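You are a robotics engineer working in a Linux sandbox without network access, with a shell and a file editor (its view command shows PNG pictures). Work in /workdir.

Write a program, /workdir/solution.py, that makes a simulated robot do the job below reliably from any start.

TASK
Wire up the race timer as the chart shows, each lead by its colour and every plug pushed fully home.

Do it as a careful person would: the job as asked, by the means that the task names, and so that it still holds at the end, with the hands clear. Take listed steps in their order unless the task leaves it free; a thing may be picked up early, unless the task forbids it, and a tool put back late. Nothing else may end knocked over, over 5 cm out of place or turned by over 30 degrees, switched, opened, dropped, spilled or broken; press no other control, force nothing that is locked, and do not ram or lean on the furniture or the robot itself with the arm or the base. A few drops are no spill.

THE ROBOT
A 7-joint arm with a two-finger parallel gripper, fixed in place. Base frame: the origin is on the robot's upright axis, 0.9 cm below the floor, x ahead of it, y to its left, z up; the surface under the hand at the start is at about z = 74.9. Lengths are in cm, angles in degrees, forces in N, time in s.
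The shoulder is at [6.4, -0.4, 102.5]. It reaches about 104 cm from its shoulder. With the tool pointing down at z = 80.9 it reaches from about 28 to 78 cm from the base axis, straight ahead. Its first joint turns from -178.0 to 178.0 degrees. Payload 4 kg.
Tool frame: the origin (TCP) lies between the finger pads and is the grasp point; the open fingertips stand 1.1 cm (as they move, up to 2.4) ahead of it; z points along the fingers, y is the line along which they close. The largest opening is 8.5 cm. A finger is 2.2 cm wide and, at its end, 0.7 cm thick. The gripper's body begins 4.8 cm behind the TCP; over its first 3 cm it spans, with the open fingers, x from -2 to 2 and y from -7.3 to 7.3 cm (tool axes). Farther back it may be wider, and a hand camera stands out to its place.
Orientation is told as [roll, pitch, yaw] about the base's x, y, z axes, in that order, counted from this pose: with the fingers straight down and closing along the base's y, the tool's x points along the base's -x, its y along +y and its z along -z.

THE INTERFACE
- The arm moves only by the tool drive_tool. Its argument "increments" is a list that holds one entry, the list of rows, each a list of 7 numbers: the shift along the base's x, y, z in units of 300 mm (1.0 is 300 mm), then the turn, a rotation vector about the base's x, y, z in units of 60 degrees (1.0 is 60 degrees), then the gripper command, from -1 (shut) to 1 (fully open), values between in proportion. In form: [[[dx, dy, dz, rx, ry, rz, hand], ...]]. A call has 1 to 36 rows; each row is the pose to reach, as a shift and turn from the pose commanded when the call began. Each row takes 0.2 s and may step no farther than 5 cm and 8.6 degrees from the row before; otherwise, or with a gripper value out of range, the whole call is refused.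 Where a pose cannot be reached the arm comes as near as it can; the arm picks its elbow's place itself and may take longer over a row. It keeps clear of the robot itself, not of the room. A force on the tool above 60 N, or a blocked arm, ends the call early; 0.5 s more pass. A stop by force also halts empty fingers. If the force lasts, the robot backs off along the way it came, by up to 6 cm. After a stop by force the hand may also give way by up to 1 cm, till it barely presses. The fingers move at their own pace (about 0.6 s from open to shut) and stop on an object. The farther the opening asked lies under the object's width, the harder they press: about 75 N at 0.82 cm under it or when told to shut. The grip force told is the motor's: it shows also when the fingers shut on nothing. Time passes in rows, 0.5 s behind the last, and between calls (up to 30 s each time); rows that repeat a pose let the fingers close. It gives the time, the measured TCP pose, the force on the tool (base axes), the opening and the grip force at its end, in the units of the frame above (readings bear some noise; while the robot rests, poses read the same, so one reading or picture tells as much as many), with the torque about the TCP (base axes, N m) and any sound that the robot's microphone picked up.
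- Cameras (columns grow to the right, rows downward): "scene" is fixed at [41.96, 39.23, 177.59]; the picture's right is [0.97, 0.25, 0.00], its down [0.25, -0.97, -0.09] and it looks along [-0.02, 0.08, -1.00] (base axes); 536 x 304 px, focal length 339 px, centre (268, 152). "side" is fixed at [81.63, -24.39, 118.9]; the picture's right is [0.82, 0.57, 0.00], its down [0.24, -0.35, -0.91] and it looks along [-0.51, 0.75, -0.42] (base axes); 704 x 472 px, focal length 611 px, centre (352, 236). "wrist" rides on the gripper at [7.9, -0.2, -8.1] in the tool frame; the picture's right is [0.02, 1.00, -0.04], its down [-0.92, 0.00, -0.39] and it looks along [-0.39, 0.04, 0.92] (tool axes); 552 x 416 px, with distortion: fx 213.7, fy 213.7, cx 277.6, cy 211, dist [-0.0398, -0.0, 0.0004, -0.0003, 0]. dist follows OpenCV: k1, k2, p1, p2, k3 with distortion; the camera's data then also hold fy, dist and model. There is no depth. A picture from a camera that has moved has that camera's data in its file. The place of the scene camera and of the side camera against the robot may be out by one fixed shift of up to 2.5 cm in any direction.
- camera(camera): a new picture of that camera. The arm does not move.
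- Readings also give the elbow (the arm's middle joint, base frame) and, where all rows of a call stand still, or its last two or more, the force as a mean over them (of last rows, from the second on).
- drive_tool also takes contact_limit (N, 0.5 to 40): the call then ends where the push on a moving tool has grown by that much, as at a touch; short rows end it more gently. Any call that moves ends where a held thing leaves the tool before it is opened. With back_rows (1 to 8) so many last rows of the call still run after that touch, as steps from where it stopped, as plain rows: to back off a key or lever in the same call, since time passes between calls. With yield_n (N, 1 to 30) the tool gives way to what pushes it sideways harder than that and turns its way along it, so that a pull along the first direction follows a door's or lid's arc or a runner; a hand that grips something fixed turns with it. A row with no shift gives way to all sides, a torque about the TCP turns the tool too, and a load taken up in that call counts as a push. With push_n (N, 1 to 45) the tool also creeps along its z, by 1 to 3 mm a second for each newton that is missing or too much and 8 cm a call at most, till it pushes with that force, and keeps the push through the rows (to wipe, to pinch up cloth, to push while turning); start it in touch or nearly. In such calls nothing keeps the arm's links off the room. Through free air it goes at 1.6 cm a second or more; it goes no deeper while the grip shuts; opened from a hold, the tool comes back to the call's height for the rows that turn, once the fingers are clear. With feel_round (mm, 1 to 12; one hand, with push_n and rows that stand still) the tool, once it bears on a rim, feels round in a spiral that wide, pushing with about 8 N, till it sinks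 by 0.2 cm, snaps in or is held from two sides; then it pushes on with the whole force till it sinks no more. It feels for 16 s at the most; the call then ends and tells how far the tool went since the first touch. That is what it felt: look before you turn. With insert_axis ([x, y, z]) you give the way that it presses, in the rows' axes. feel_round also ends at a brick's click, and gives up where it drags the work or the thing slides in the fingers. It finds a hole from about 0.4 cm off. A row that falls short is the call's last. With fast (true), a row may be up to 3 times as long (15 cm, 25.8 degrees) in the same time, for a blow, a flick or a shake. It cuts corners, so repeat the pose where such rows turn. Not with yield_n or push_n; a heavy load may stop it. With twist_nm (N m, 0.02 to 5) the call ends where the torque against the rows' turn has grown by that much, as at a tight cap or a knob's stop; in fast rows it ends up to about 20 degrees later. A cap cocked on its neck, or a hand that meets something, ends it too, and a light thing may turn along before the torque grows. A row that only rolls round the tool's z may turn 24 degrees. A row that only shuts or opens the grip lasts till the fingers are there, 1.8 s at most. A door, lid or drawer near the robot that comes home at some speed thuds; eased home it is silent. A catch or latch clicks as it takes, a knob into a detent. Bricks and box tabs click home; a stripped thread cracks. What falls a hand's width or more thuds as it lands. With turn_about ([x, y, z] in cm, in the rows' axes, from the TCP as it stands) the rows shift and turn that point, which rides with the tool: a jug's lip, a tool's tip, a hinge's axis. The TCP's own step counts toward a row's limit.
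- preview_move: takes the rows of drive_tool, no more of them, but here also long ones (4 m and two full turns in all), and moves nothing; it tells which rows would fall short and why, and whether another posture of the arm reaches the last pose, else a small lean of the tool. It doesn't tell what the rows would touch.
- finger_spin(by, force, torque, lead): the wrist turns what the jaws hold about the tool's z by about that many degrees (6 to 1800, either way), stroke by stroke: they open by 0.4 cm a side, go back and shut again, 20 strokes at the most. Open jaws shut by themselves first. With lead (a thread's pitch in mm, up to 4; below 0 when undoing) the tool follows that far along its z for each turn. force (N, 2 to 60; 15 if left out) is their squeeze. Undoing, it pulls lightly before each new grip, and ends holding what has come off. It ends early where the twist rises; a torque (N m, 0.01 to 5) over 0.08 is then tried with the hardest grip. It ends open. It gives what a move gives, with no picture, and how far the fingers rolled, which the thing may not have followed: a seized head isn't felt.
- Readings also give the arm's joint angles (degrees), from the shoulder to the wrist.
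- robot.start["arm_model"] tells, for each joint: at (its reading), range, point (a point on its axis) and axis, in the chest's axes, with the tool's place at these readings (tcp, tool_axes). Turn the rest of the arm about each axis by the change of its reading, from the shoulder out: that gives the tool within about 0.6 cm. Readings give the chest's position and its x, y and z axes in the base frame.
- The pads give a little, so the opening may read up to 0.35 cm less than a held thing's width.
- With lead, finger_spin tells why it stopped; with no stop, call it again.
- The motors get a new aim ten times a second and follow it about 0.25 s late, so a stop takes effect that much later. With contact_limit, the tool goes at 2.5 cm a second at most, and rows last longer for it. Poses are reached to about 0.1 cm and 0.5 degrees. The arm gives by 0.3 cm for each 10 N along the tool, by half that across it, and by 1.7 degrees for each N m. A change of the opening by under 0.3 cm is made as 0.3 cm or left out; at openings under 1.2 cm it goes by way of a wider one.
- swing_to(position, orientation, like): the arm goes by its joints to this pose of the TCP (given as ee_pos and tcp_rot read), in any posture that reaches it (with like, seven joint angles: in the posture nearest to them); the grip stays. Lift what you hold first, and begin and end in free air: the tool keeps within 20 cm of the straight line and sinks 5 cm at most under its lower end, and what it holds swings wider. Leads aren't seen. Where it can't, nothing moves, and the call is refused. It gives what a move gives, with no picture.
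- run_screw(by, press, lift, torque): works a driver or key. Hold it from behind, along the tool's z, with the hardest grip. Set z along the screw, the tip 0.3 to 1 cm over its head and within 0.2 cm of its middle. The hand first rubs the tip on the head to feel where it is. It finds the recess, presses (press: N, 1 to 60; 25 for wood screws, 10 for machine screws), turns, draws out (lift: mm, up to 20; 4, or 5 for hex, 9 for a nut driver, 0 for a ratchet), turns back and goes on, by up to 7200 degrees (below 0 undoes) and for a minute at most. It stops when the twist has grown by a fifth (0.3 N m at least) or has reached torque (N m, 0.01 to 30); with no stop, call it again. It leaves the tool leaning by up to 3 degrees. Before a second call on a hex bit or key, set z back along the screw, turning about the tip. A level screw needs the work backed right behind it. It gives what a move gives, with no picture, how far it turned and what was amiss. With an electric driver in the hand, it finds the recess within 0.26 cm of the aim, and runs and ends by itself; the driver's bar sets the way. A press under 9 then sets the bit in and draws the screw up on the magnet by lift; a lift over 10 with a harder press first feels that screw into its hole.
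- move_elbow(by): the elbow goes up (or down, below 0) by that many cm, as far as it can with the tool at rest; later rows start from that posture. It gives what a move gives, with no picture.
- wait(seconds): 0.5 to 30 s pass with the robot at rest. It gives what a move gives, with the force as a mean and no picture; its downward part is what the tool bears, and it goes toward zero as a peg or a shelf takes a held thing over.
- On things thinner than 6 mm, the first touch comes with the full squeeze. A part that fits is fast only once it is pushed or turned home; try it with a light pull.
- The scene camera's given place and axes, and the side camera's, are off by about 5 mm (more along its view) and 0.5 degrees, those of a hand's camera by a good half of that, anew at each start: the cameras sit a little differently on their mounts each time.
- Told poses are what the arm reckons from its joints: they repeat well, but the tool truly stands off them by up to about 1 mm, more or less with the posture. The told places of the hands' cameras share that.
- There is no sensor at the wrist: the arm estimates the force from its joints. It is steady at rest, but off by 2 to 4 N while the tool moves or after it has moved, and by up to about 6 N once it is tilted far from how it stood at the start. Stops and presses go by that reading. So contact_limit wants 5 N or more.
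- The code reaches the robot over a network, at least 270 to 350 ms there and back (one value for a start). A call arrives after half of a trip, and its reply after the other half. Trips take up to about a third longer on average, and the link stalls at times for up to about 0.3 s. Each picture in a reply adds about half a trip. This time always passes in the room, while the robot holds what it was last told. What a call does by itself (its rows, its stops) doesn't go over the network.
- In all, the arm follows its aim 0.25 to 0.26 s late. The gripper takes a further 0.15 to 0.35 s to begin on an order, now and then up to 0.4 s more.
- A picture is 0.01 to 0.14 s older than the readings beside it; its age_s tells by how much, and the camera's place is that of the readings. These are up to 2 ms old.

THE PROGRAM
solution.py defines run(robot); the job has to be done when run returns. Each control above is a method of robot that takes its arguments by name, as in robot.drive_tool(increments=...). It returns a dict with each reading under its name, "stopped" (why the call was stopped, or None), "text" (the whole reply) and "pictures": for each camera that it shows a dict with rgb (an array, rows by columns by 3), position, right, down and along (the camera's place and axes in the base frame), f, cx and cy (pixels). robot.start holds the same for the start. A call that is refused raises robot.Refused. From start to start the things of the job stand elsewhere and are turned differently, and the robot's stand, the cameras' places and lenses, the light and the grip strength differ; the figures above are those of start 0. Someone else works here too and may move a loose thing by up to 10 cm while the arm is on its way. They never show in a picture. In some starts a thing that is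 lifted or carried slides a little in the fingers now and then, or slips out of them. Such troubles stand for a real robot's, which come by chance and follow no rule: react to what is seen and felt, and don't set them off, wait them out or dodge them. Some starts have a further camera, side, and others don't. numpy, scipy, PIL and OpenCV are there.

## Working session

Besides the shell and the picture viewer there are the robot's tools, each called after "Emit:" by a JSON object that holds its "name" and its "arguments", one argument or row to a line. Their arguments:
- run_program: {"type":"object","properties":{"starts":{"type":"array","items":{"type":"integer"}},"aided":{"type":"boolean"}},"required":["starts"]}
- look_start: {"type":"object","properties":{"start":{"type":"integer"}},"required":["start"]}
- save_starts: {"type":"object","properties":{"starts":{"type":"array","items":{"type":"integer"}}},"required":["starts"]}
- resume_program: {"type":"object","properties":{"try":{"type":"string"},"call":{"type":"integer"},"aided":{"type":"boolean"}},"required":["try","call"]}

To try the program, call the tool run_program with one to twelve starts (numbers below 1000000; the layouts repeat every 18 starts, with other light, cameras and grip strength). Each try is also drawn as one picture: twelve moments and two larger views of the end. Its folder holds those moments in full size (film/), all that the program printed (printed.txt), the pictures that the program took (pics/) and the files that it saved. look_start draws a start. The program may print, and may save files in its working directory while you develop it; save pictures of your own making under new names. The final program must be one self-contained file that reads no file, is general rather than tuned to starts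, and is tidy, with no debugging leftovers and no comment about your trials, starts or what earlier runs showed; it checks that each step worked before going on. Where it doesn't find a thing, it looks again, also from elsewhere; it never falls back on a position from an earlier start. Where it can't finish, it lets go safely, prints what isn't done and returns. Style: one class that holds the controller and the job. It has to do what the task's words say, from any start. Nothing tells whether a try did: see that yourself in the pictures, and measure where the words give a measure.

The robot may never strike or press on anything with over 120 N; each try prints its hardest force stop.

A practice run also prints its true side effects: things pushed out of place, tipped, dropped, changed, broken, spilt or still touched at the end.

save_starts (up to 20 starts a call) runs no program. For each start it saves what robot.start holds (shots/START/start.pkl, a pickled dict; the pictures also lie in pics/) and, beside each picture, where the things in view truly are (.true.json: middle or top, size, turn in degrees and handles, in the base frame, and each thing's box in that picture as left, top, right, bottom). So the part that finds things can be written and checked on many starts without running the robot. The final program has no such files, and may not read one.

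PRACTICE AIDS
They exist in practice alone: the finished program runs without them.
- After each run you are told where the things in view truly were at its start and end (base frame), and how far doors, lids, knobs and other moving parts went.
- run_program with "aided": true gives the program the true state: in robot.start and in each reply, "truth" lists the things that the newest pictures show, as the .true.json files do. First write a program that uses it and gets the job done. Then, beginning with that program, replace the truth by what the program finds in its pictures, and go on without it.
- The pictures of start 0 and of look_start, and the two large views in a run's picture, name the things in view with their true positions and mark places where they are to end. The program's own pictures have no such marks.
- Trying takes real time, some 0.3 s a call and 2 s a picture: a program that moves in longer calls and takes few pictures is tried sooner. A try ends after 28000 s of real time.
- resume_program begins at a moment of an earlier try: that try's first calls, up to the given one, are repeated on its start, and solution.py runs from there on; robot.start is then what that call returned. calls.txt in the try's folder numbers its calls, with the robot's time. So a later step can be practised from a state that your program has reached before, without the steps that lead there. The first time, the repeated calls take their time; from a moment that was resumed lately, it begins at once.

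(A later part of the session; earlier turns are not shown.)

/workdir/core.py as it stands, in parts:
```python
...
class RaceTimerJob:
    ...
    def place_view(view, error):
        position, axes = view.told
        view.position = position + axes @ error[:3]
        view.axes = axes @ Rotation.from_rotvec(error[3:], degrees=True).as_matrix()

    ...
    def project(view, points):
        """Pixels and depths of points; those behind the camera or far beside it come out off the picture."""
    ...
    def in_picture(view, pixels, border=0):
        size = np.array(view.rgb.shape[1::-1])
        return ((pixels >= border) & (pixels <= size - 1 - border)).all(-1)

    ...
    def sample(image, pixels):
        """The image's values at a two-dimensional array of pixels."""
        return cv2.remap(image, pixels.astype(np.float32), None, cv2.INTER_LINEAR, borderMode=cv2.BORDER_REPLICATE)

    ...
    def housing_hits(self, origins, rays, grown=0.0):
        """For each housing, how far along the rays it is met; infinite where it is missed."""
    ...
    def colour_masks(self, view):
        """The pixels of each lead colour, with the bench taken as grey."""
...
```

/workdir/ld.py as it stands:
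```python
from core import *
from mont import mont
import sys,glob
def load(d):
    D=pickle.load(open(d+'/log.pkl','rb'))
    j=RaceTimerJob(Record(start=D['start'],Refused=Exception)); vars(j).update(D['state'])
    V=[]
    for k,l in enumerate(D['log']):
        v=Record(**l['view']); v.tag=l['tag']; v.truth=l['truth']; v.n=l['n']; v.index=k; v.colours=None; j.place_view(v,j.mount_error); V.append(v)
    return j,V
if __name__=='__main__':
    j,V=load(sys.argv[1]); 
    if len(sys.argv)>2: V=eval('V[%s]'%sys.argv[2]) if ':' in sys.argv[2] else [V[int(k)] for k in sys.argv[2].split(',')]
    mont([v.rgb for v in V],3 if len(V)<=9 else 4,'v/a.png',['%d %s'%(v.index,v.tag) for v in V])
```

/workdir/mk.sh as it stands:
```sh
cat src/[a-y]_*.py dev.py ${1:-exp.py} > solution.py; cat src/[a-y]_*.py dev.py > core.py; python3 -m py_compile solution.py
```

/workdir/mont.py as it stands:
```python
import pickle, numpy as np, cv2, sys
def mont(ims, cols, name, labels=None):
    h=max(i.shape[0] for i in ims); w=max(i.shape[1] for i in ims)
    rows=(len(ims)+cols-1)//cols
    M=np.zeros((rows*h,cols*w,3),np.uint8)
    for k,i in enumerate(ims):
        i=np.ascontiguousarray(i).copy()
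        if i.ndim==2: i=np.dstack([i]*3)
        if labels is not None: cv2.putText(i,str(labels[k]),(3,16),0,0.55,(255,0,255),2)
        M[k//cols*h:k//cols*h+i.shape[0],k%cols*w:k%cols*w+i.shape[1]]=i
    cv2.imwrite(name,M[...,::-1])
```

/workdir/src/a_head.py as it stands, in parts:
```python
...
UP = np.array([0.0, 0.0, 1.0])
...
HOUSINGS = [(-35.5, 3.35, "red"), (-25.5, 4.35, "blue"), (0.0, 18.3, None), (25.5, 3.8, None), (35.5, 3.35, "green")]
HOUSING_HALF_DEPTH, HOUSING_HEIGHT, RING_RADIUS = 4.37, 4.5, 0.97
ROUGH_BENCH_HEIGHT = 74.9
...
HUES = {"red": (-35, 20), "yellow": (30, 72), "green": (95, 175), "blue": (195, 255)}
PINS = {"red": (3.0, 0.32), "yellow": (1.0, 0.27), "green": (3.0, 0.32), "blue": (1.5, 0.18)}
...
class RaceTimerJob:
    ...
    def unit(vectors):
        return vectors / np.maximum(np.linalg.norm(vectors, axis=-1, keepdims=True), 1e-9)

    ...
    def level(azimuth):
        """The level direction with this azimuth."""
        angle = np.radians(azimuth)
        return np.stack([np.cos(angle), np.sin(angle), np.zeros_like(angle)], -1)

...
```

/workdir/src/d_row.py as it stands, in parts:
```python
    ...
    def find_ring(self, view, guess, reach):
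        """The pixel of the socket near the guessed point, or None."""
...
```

View /workdir/v/a.png

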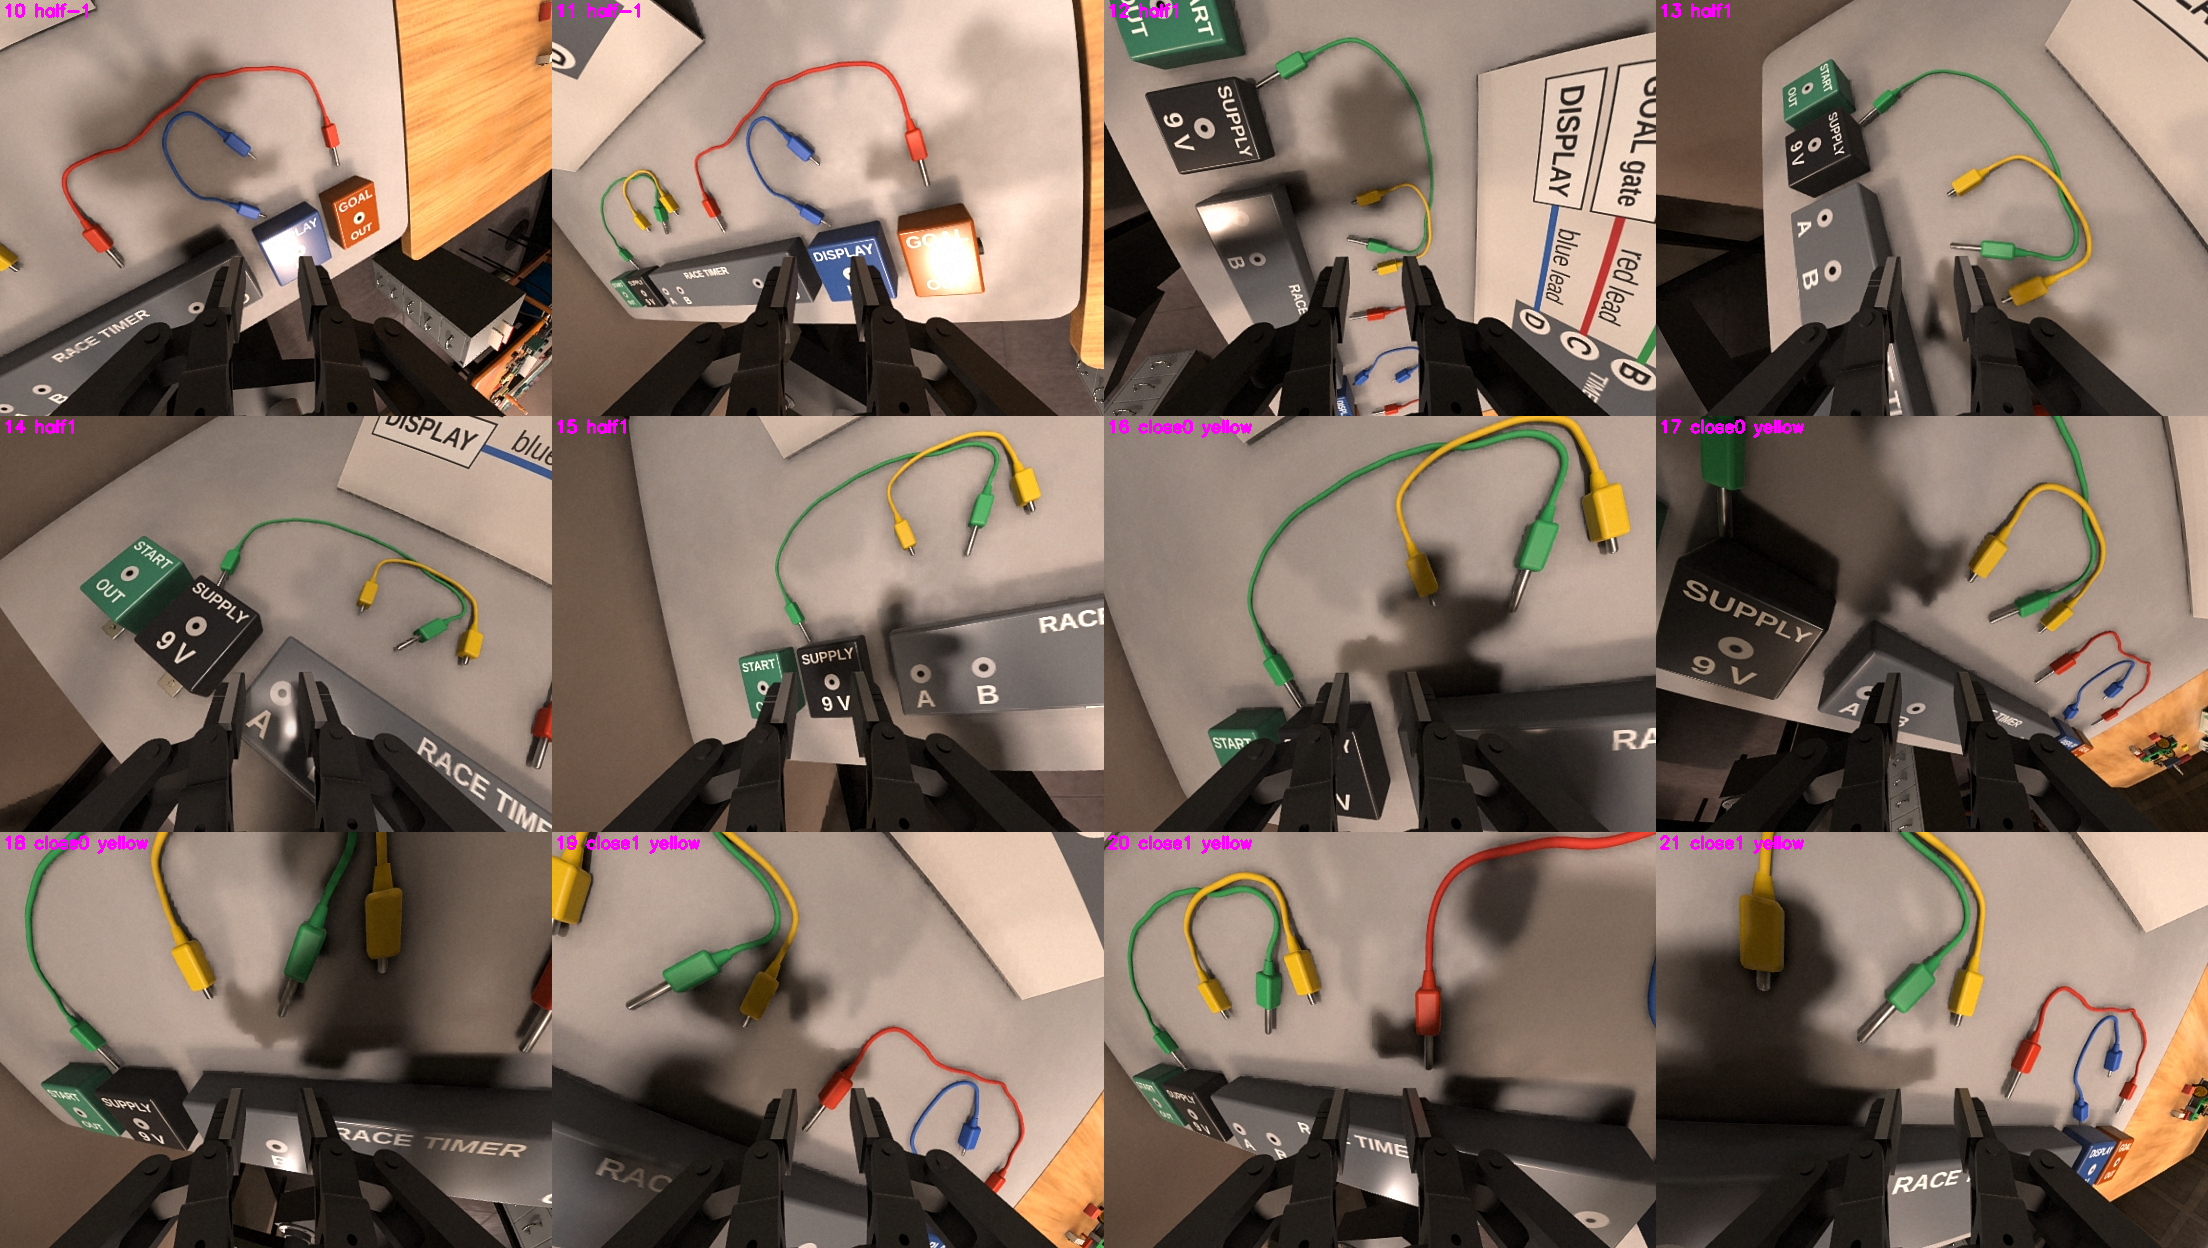

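```bash
cd /workdir && cat > t8.py <<'E'
from ld import *
runs=sorted(glob.glob('runs/00[78]_*'),key=lambda d:int(d.split('start')[1]))
A=[]
for d in runs:
    j,V=load(d)
    bench=np.median([ (t['foot_top_z'][0]+t['foot_top_z'][1]+t['centre'][2])/3-0.73*j.row.size for v in V for t in v.truth if 'plug' in t['name']])
    S=[(v,i,px) for v in V for i,p in enumerate(j.sockets.values()) for px in [j.find_ring(v,p,0.5)] if px is not None]
    P0=np.array(list(j.sockets.values()))
    def f(x):
        for v in V: j.place_view(v,x[24:30])
        P=x[:24].reshape(8,3)
        return np.ravel([j.project(v,P[i])[0]-px for v,i,px in S])
    x0=np.r_[P0.ravel(),j.mount_error]
    r0=f(x0)
    r=least_squares(f,x0,loss='soft_l1',f_scale=0.4)
    L=(r.x[:24].reshape(8,3)-P0)@j.row.axes
    print(d[5:],len(S),'rms %.2f %.2f'%(np.median(abs(r0)),np.median(abs(r.fun))),'size %.3f'%j.row.size,'h %.2f'%((r.x[2:24:3].mean()-bench)/j.row.size),'dmount',r.x[24:30]-j.mount_error,'mean',L.mean(0),'max',abs(L).max(0))
    A.append(L)
A=np.array(A); np.set_printoptions(precision=3); print(A.mean(0).T); print(A.std(0).T)
E
python3 t8.py
```

```text
007_start0 73 rms 0.12 0.09 size 1.000 h 4.15 dmount [-0.01 -0.01  0.04 -0.03  0.01 -0.02] mean [-0.  0. -0.] max [0.02 0.04 0.01]
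007_start1 72 rms 0.14 0.11 size 0.974 h 4.08 dmount [-0.02  0.   -0.01 -0.04  0.02 -0.01] mean [-0.01  0.01  0.02] max [0.02 0.05 0.04]
007_start2 63 rms 0.16 0.09 size 0.948 h 4.16 dmount [-0.01 -0.02 -0.05 -0.09  0.01  0.05] mean [-0.   -0.01  0.05] max [0.02 0.04 0.07]
007_start3 69 rms 0.10 0.08 size 0.985 h 4.19 dmount [ 0.01 -0.02  0.01 -0.04 -0.01 -0.04] mean [-0.01 -0.    0.01] max [0.03 0.02 0.03]
007_start4 67 rms 0.17 0.10 size 0.971 h 4.19 dmount [ 0.03 -0.02 -0.08 -0.06 -0.05 -0.  ] mean [-0.01 -0.01  0.03] max [0.04 0.03 0.09]
007_start5 62 rms 0.27 0.16 size 1.007 h 4.18 dmount [ 0.03  0.03 -0.04  0.03 -0.03 -0.09] mean [ 0.01 -0.02  0.06] max [0.04 0.05 0.11]
007_start6 75 rms 0.15 0.09 size 1.006 h 4.14 dmount [-0.01  0.   -0.   -0.01  0.03  0.02] mean [-0.01 -0.01  0.04] max [0.03 0.06 0.05]
007_start7 58 rms 0.42 0.21 size 0.936 h 4.22 dmount [-0.06 -0.03 -0.   -0.04  0.1  -0.03] mean [-0.    0.01  0.08] max [0.08 0.09 0.1 ]
007_start8 63 rms 0.10 0.08 size 0.984 h 4.19 dmount [ 0.01  0.03 -0.03  0.03 -0.01  0.02] mean [-0.01 -0.    0.03] max [0.03 0.01 0.04]
008_start9 68 rms 0.13 0.10 size 0.970 h 4.16 dmount [-0.02 -0.02  0.01 -0.04  0.01 -0.  ] mean [ 0.    0.01 -0.02] max [0.02 0.03 0.05]
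008_start10 65 rms 0.22 0.15 size 0.947 h 4.10 dmount [ 0.06  0.02 -0.02  0.06 -0.07 -0.01] mean [ 0.01  0.01 -0.03] max [0.04 0.06 0.08]
008_start11 57 rms 0.18 0.09 size 0.967 h 4.14 dmount [ 0.03 -0.01 -0.08 -0.04 -0.07 -0.04] mean [0.01 0.   0.04] max [0.03 0.03 0.07]
008_start12 71 rms 0.16 0.12 size 0.978 h 4.17 dmount [-0.03 -0.04  0.06 -0.05  0.09  0.02] mean [-0.01 -0.   -0.03] max [0.03 0.03 0.06]
008_start13 66 rms 0.12 0.11 size 0.963 h 4.18 dmount [-0.03 -0.01  0.01 -0.02  0.06  0.02] mean [-0.01 -0.01 -0.  ] max [0.03 0.02 0.02]
008_start14 64 rms 0.19 0.16 size 1.011 h 4.13 dmount [ 0.03 -0.03 -0.01 -0.01 -0.06 -0.03] mean [ 0.01 -0.   -0.04] max [0.02 0.06 0.06]
008_start15 73 rms 0.23 0.13 size 0.970 h 4.08 dmount [-0.   -0.04  0.11 -0.01  0.01  0.01] mean [-0.01  0.01 -0.13] max [0.02 0.04 0.15]
008_start16 58 rms 0.12 0.07 size 0.953 h 4.17 dmount [ 0.01 -0.02 -0.   -0.04  0.   -0.01] mean [-0.    0.    0.02] max [0.03 0.03 0.04]
008_start17 76 rms 0.19 0.17 size 0.983 h 4.10 dmount [-0.02 -0.02 -0.08 -0.06  0.02 -0.01] mean [0.01 0.   0.08] max [0.03 0.05 0.14]
[[-0.004 -0.001  0.01   0.005  0.006 -0.002 -0.007 -0.013]
 [ 0.005  0.002 -0.005 -0.007  0.002 -0.002 -0.005  0.005]
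 [ 0.006 -0.002  0.01   0.018  0.019  0.01   0.013  0.008]]
[[0.021 0.011 0.013 0.011 0.01  0.009 0.009 0.024]
 [0.032 0.02  0.014 0.012 0.014 0.016 0.023 0.029]
 [0.051 0.05  0.06  0.055 0.054 0.051 0.05  0.053]]
```

```bash
cd /workdir && sed -i 's/4.37, 4.5, 0.97/4.37, 4.16, 0.97/' src/a_head.py && sh mk.sh && cat >> ld.py <<'E'
RUNS=sorted(glob.glob('runs/00[78]_*'),key=lambda d:int(d.split('start')[1]))
def true_plugs(j,V):
    out=[]
    for v in V:
        for t in v.truth or []:
            if 'plug' in t['name'] and all(np.linalg.norm(np.array(t['centre'])-o.raw)>1 for o in out):
                c=t['name'].split()[0]; a=j.level(t['yaw']-90.); ti=np.radians(t['tilt']); d=a*np.sin(ti)-UP*np.cos(ti)
                y=np.cross(UP,a)
                out.append(Record(colour=c,raw=np.array(t['centre']),position=np.array(t['centre'])-d*(PINS[c][0]-0.9)/2*j.row.size,axes=np.array([np.cross(y,d),y,d]).T,size=t['size'],tilt=t['tilt']))
    return out
E
sed -i "s/vars(j).update(D\['state'\])/vars(j).update(D['state']); j.set_row(j.row.origin,j.row.way,j.row.size)/" ld.py
cat > t9.py <<'E'
from ld import *
def hs(p):
    a,b=p[...,0]-(p[...,1]+p[...,2])/2,(p[...,1]-p[...,2])*.866
    return np.degrees(np.arctan2(b,a)),np.hypot(a,b)/(p.max(-1)+1e-6),p.max(-1)
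for d in RUNS:
    j,V=load(d); T=true_plugs(j,V); out={}
    G=[]
    for v in V[8:]:
        j.colour_masks(v); G.append(j.grey); rgb=cv2.GaussianBlur(v.rgb.astype(np.float32),(0,0),0.6)/j.grey.astype(np.float32)
        def add(name,P):
            px,dep=j.project(v,P); ok=j.in_picture(v,px,3)&(px[:,1]<235)&(dep<35)&(np.min(j.housing_hits(v.position,j.unit(P-v.position),0.5*(not 'box' in name)),0)>np.linalg.norm(P-v.position,axis=-1)-.5)
            if ok.any(): out.setdefault(name,[]).append(j.sample(rgb,px[ok][None])[0])
        for t in T: add(t.colour,t.position+np.array(list(product((-.4,0,.4),(-.4,0,.4),(-1,0,.5))))@t.axes.T)
        for n,c in (('GOAL','red'),('START','green'),('DISPLAY','blue')): add(c+'box',j.sockets[n]+np.array(list(product((-.5,0,.5),(-2,2),(0,))))@j.row.axes.T)
        add('wood',j.row.origin+np.array(list(product(range(0,30,2),range(-70,-58,2),(-5,))))@j.row.axes.T)
    s=''
    for n in ('red','redbox','wood','yellow','green','greenbox','blue','bluebox'):
        if n not in out: s+=' '*20+'|'; continue
        h,sa,va=hs(np.vstack(out[n])); 
        if 'blue' in n: h%=360
        s+=' %3d %3d %3d s%.2f %.2f|'%(*np.percentile(h,[5,50,95]),*np.percentile(sa,[5,50]))
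    print(d[14:].rjust(2),s,np.mean(G,0),np.std(G,0).max().round(3), [round(t.size[2]/j.row.size,2) for c in HUES for t in [x for x in T if x.colour==c][:1]])
E
python3 t9.py
cat > t10.py <<'E'
from ld import *
ims=[]
for d in RUNS:
    j,V=load(d)
    a,b=np.meshgrid(np.arange(70,-70,-.25),np.arange(55,-20,-.25)); P=j.row.origin+np.stack([b,a,0*a],-1)@j.row.axes.T; P[...,2]=j.bench
    im=None
    for v in V[:2][::-1]:
        px=j.project(v,P)[0]; s=j.sample(v.rgb,px); ok=j.in_picture(v,px)
        im=s*ok[...,None] if im is None else np.where((ok&(b<15))[...,None],s,im)
    im[:,np.abs(np.abs(a[0])-45)<.1]=(255,0,255); im[np.abs(b[:,0]+10)<.1]=(255,0,255); im[np.abs(b[:,0]-40)<.1]=(255,0,255)
    ims.append(im)
mont(ims,4,'v/a.png',range(18))
E
python3 t10.py
```

```text
 0    6   7   8 s0.55 0.66|  22  22  22 s0.72 0.74|  33  38  44 s0.39 0.42|  46  49  51 s0.65 0.77| 135 139 141 s0.42 0.53| 157 159 160 s0.43 0.46| 223 224 225 s0.43 0.54|                    | [1.11 0.98 0.9 ] 0.003 [np.float64(6.9), np.float64(4.9), np.float64(6.9), np.float64(5.4)]
 1    0   0   1 s0.60 0.69| -20 -19 -19 s0.77 0.80|  44  45  45 s0.49 0.50|  41  44  45 s0.56 0.69| 128 133 135 s0.47 0.57| 110 115 116 s0.64 0.73| 221 222 225 s0.46 0.58|                    | [1.07 1.   0.93] 0.002 [np.float64(6.98), np.float64(4.93), np.float64(6.98), np.float64(5.34)]
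 2   -3  -2   0 s0.58 0.70|   3   4   4 s0.67 0.74|                    |  38  43  45 s0.47 0.70|  68 131 133 s0.16 0.49| 131 134 136 s0.58 0.64| 218 220 223 s0.43 0.59| 159 222 248 s0.04 0.55| [1.03 1.05 0.93] 0.001 [np.float64(6.97), np.float64(4.85), np.float64(6.97), np.float64(5.38)]
 3    1   2   3 s0.51 0.62| -158 -17 -15 s0.05 0.54|  30  32  34 s0.39 0.41|  43  49  55 s0.51 0.67| 126 133 134 s0.46 0.55| 118 119 121 s0.59 0.60| 219 221 224 s0.38 0.53| 226 228 229 s0.36 0.40| [1.12 0.98 0.89] 0.002 [np.float64(6.9), np.float64(4.87), np.float64(6.9), np.float64(5.38)]
 4    0   1   2 s0.62 0.68|   0   1   1 s0.51 0.59|  44  44  44 s0.45 0.46|  41  45  49 s0.57 0.67| 122 134 136 s0.42 0.52| 138 140 142 s0.33 0.43| 221 222 226 s0.39 0.55|                    | [1.11 1.01 0.88] 0.005 [np.float64(6.9), np.float64(4.95), np.float64(6.9), np.float64(5.36)]
 5   -3   0   1 s0.56 0.69|  -6  -1   0 s0.46 0.82|  45  46  46 s0.66 0.71|  39  45  46 s0.65 0.73| 127 136 138 s0.50 0.55| 131 133 134 s0.61 0.63| 222 224 227 s0.47 0.61| 216 218 222 s0.60 0.67| [1.2  1.03 0.77] 0.003 [np.float64(6.95), np.float64(4.87), np.float64(6.95), np.float64(5.36)]
 6    1   2   4 s0.63 0.75|                    |                    |  42  45  46 s0.73 0.81| 123 133 135 s0.52 0.60| 150 153 154 s0.54 0.57| 221 222 225 s0.46 0.62| 218 219 239 s0.17 0.63| [1.15 0.98 0.87] 0.001 [np.float64(6.96), np.float64(4.87), np.float64(6.96), np.float64(5.37)]
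 7    0   1   1 s0.59 0.71|                    |  28  37  43 s0.30 0.33|  42  46  48 s0.64 0.75| 125 131 132 s0.48 0.57| 143 144 145 s0.58 0.60| 219 220 223 s0.43 0.59| 219 219 219 s0.56 0.56| [1.1  0.95 0.96] 0.003 [np.float64(6.94), np.float64(4.91), np.float64(6.94), np.float64(5.34)]
 8    3   4   5 s0.58 0.73| -11 -10 -10 s0.60 0.66|  22  24  25 s0.30 0.32|  42  47  48 s0.64 0.76| 129 133 135 s0.55 0.61| 121 123 124 s0.51 0.54| 220 221 223 s0.40 0.55| 228 229 232 s0.08 0.10| [1.1  0.97 0.94] 0.007 [np.float64(6.91), np.float64(4.88), np.float64(6.91), np.float64(5.38)]
 9    4   5   7 s0.37 0.67|                    |                    |  43  58  75 s0.50 0.70| 128 134 135 s0.43 0.56| 124 133 136 s0.40 0.58| 219 221 222 s0.44 0.59| 208 210 214 s0.23 0.44| [1.15 0.98 0.87] 0.008 [np.float64(6.9), np.float64(4.95), np.float64(6.9), np.float64(5.36)]
10   -1   0   0 s0.54 0.68|                    |  20  22  23 s0.43 0.45|  40  46  47 s0.59 0.72| 122 130 132 s0.42 0.56| 145 150 151 s0.29 0.61| 216 218 219 s0.48 0.59| 221 222 223 s0.50 0.54| [1.03 0.97 1.  ] 0.005 [np.float64(6.97), np.float64(4.86), np.float64(6.97), np.float64(5.38)]
11    2   3   4 s0.57 0.70|                    |  26  26  26 s0.47 0.47|  44  49  52 s0.62 0.79| 128 133 134 s0.52 0.59| 132 134 137 s0.51 0.56| 218 220 222 s0.49 0.61| 224 224 224 s0.45 0.46| [1.1  0.97 0.93] 0.002 [np.float64(6.93), np.float64(4.86), np.float64(6.93), np.float64(5.38)]
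12   -1   1   3 s0.47 0.73|                    |                    |  41  49  57 s0.61 0.76| 130 137 140 s0.40 0.58| 123 124 125 s0.39 0.51| 223 224 226 s0.49 0.61| 216 217 238 s0.20 0.58| [1.12 1.06 0.83] 0.003 [np.float64(6.95), np.float64(4.91), np.float64(6.95), np.float64(5.32)]
13   -6  -5  -3 s0.54 0.68|  -9  -9  -8 s0.77 0.78|                    |  35  40  43 s0.51 0.67| 128 131 132 s0.49 0.59| 118 124 126 s0.59 0.62| 216 218 220 s0.45 0.58| 208 210 245 s0.05 0.54| [1.02 1.   0.97] 0.006 [np.float64(6.96), np.float64(4.88), np.float64(6.96), np.float64(5.4)]
14    8   9  11 s0.58 0.69|   7   7   7 s0.63 0.65| -52  36  37 s0.27 0.53|  44  50  52 s0.52 0.68| 140 144 146 s0.47 0.54| 144 144 146 s0.45 0.47| 224 226 228 s0.47 0.55| 234 235 237 s0.11 0.35| [1.01 1.02 0.97] 0.006 [np.float64(6.92), np.float64(4.85), np.float64(6.92), np.float64(5.34)]
15    2   3   4 s0.52 0.67|   6   7   7 s0.65 0.75|  28  29  30 s0.47 0.50|  44  49  50 s0.52 0.63| 132 136 138 s0.40 0.51| 130 139 140 s0.44 0.56| 219 221 222 s0.46 0.55| 217 221 228 s0.15 0.35| [1.09 0.96 0.95] 0.002 [np.float64(6.91), np.float64(4.95), np.float64(6.91), np.float64(5.36)]
16   -1   0   0 s0.57 0.70|   1   2   3 s0.67 0.74|  44  45  46 s0.43 0.45|  41  43  45 s0.63 0.72| 130 133 135 s0.42 0.53| 133 134 136 s0.60 0.61| 220 222 224 s0.47 0.61|  11 234 237 s0.09 0.39| [1.03 1.02 0.94] 0.003 [np.float64(6.93), np.float64(4.93), np.float64(6.93), np.float64(5.35)]
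17    0   1   3 s0.64 0.76| -10 -10  -9 s0.67 0.69|                    |  39  44  51 s0.56 0.73| 128 136 137 s0.41 0.57| 121 125 126 s0.59 0.67| 223 224 226 s0.48 0.61| 218 219 226 s0.35 0.54| [1.12 0.98 0.9 ] 0.002 [np.float64(6.91), np.float64(4.88), np.float64(6.91), np.float64(5.39)]
```

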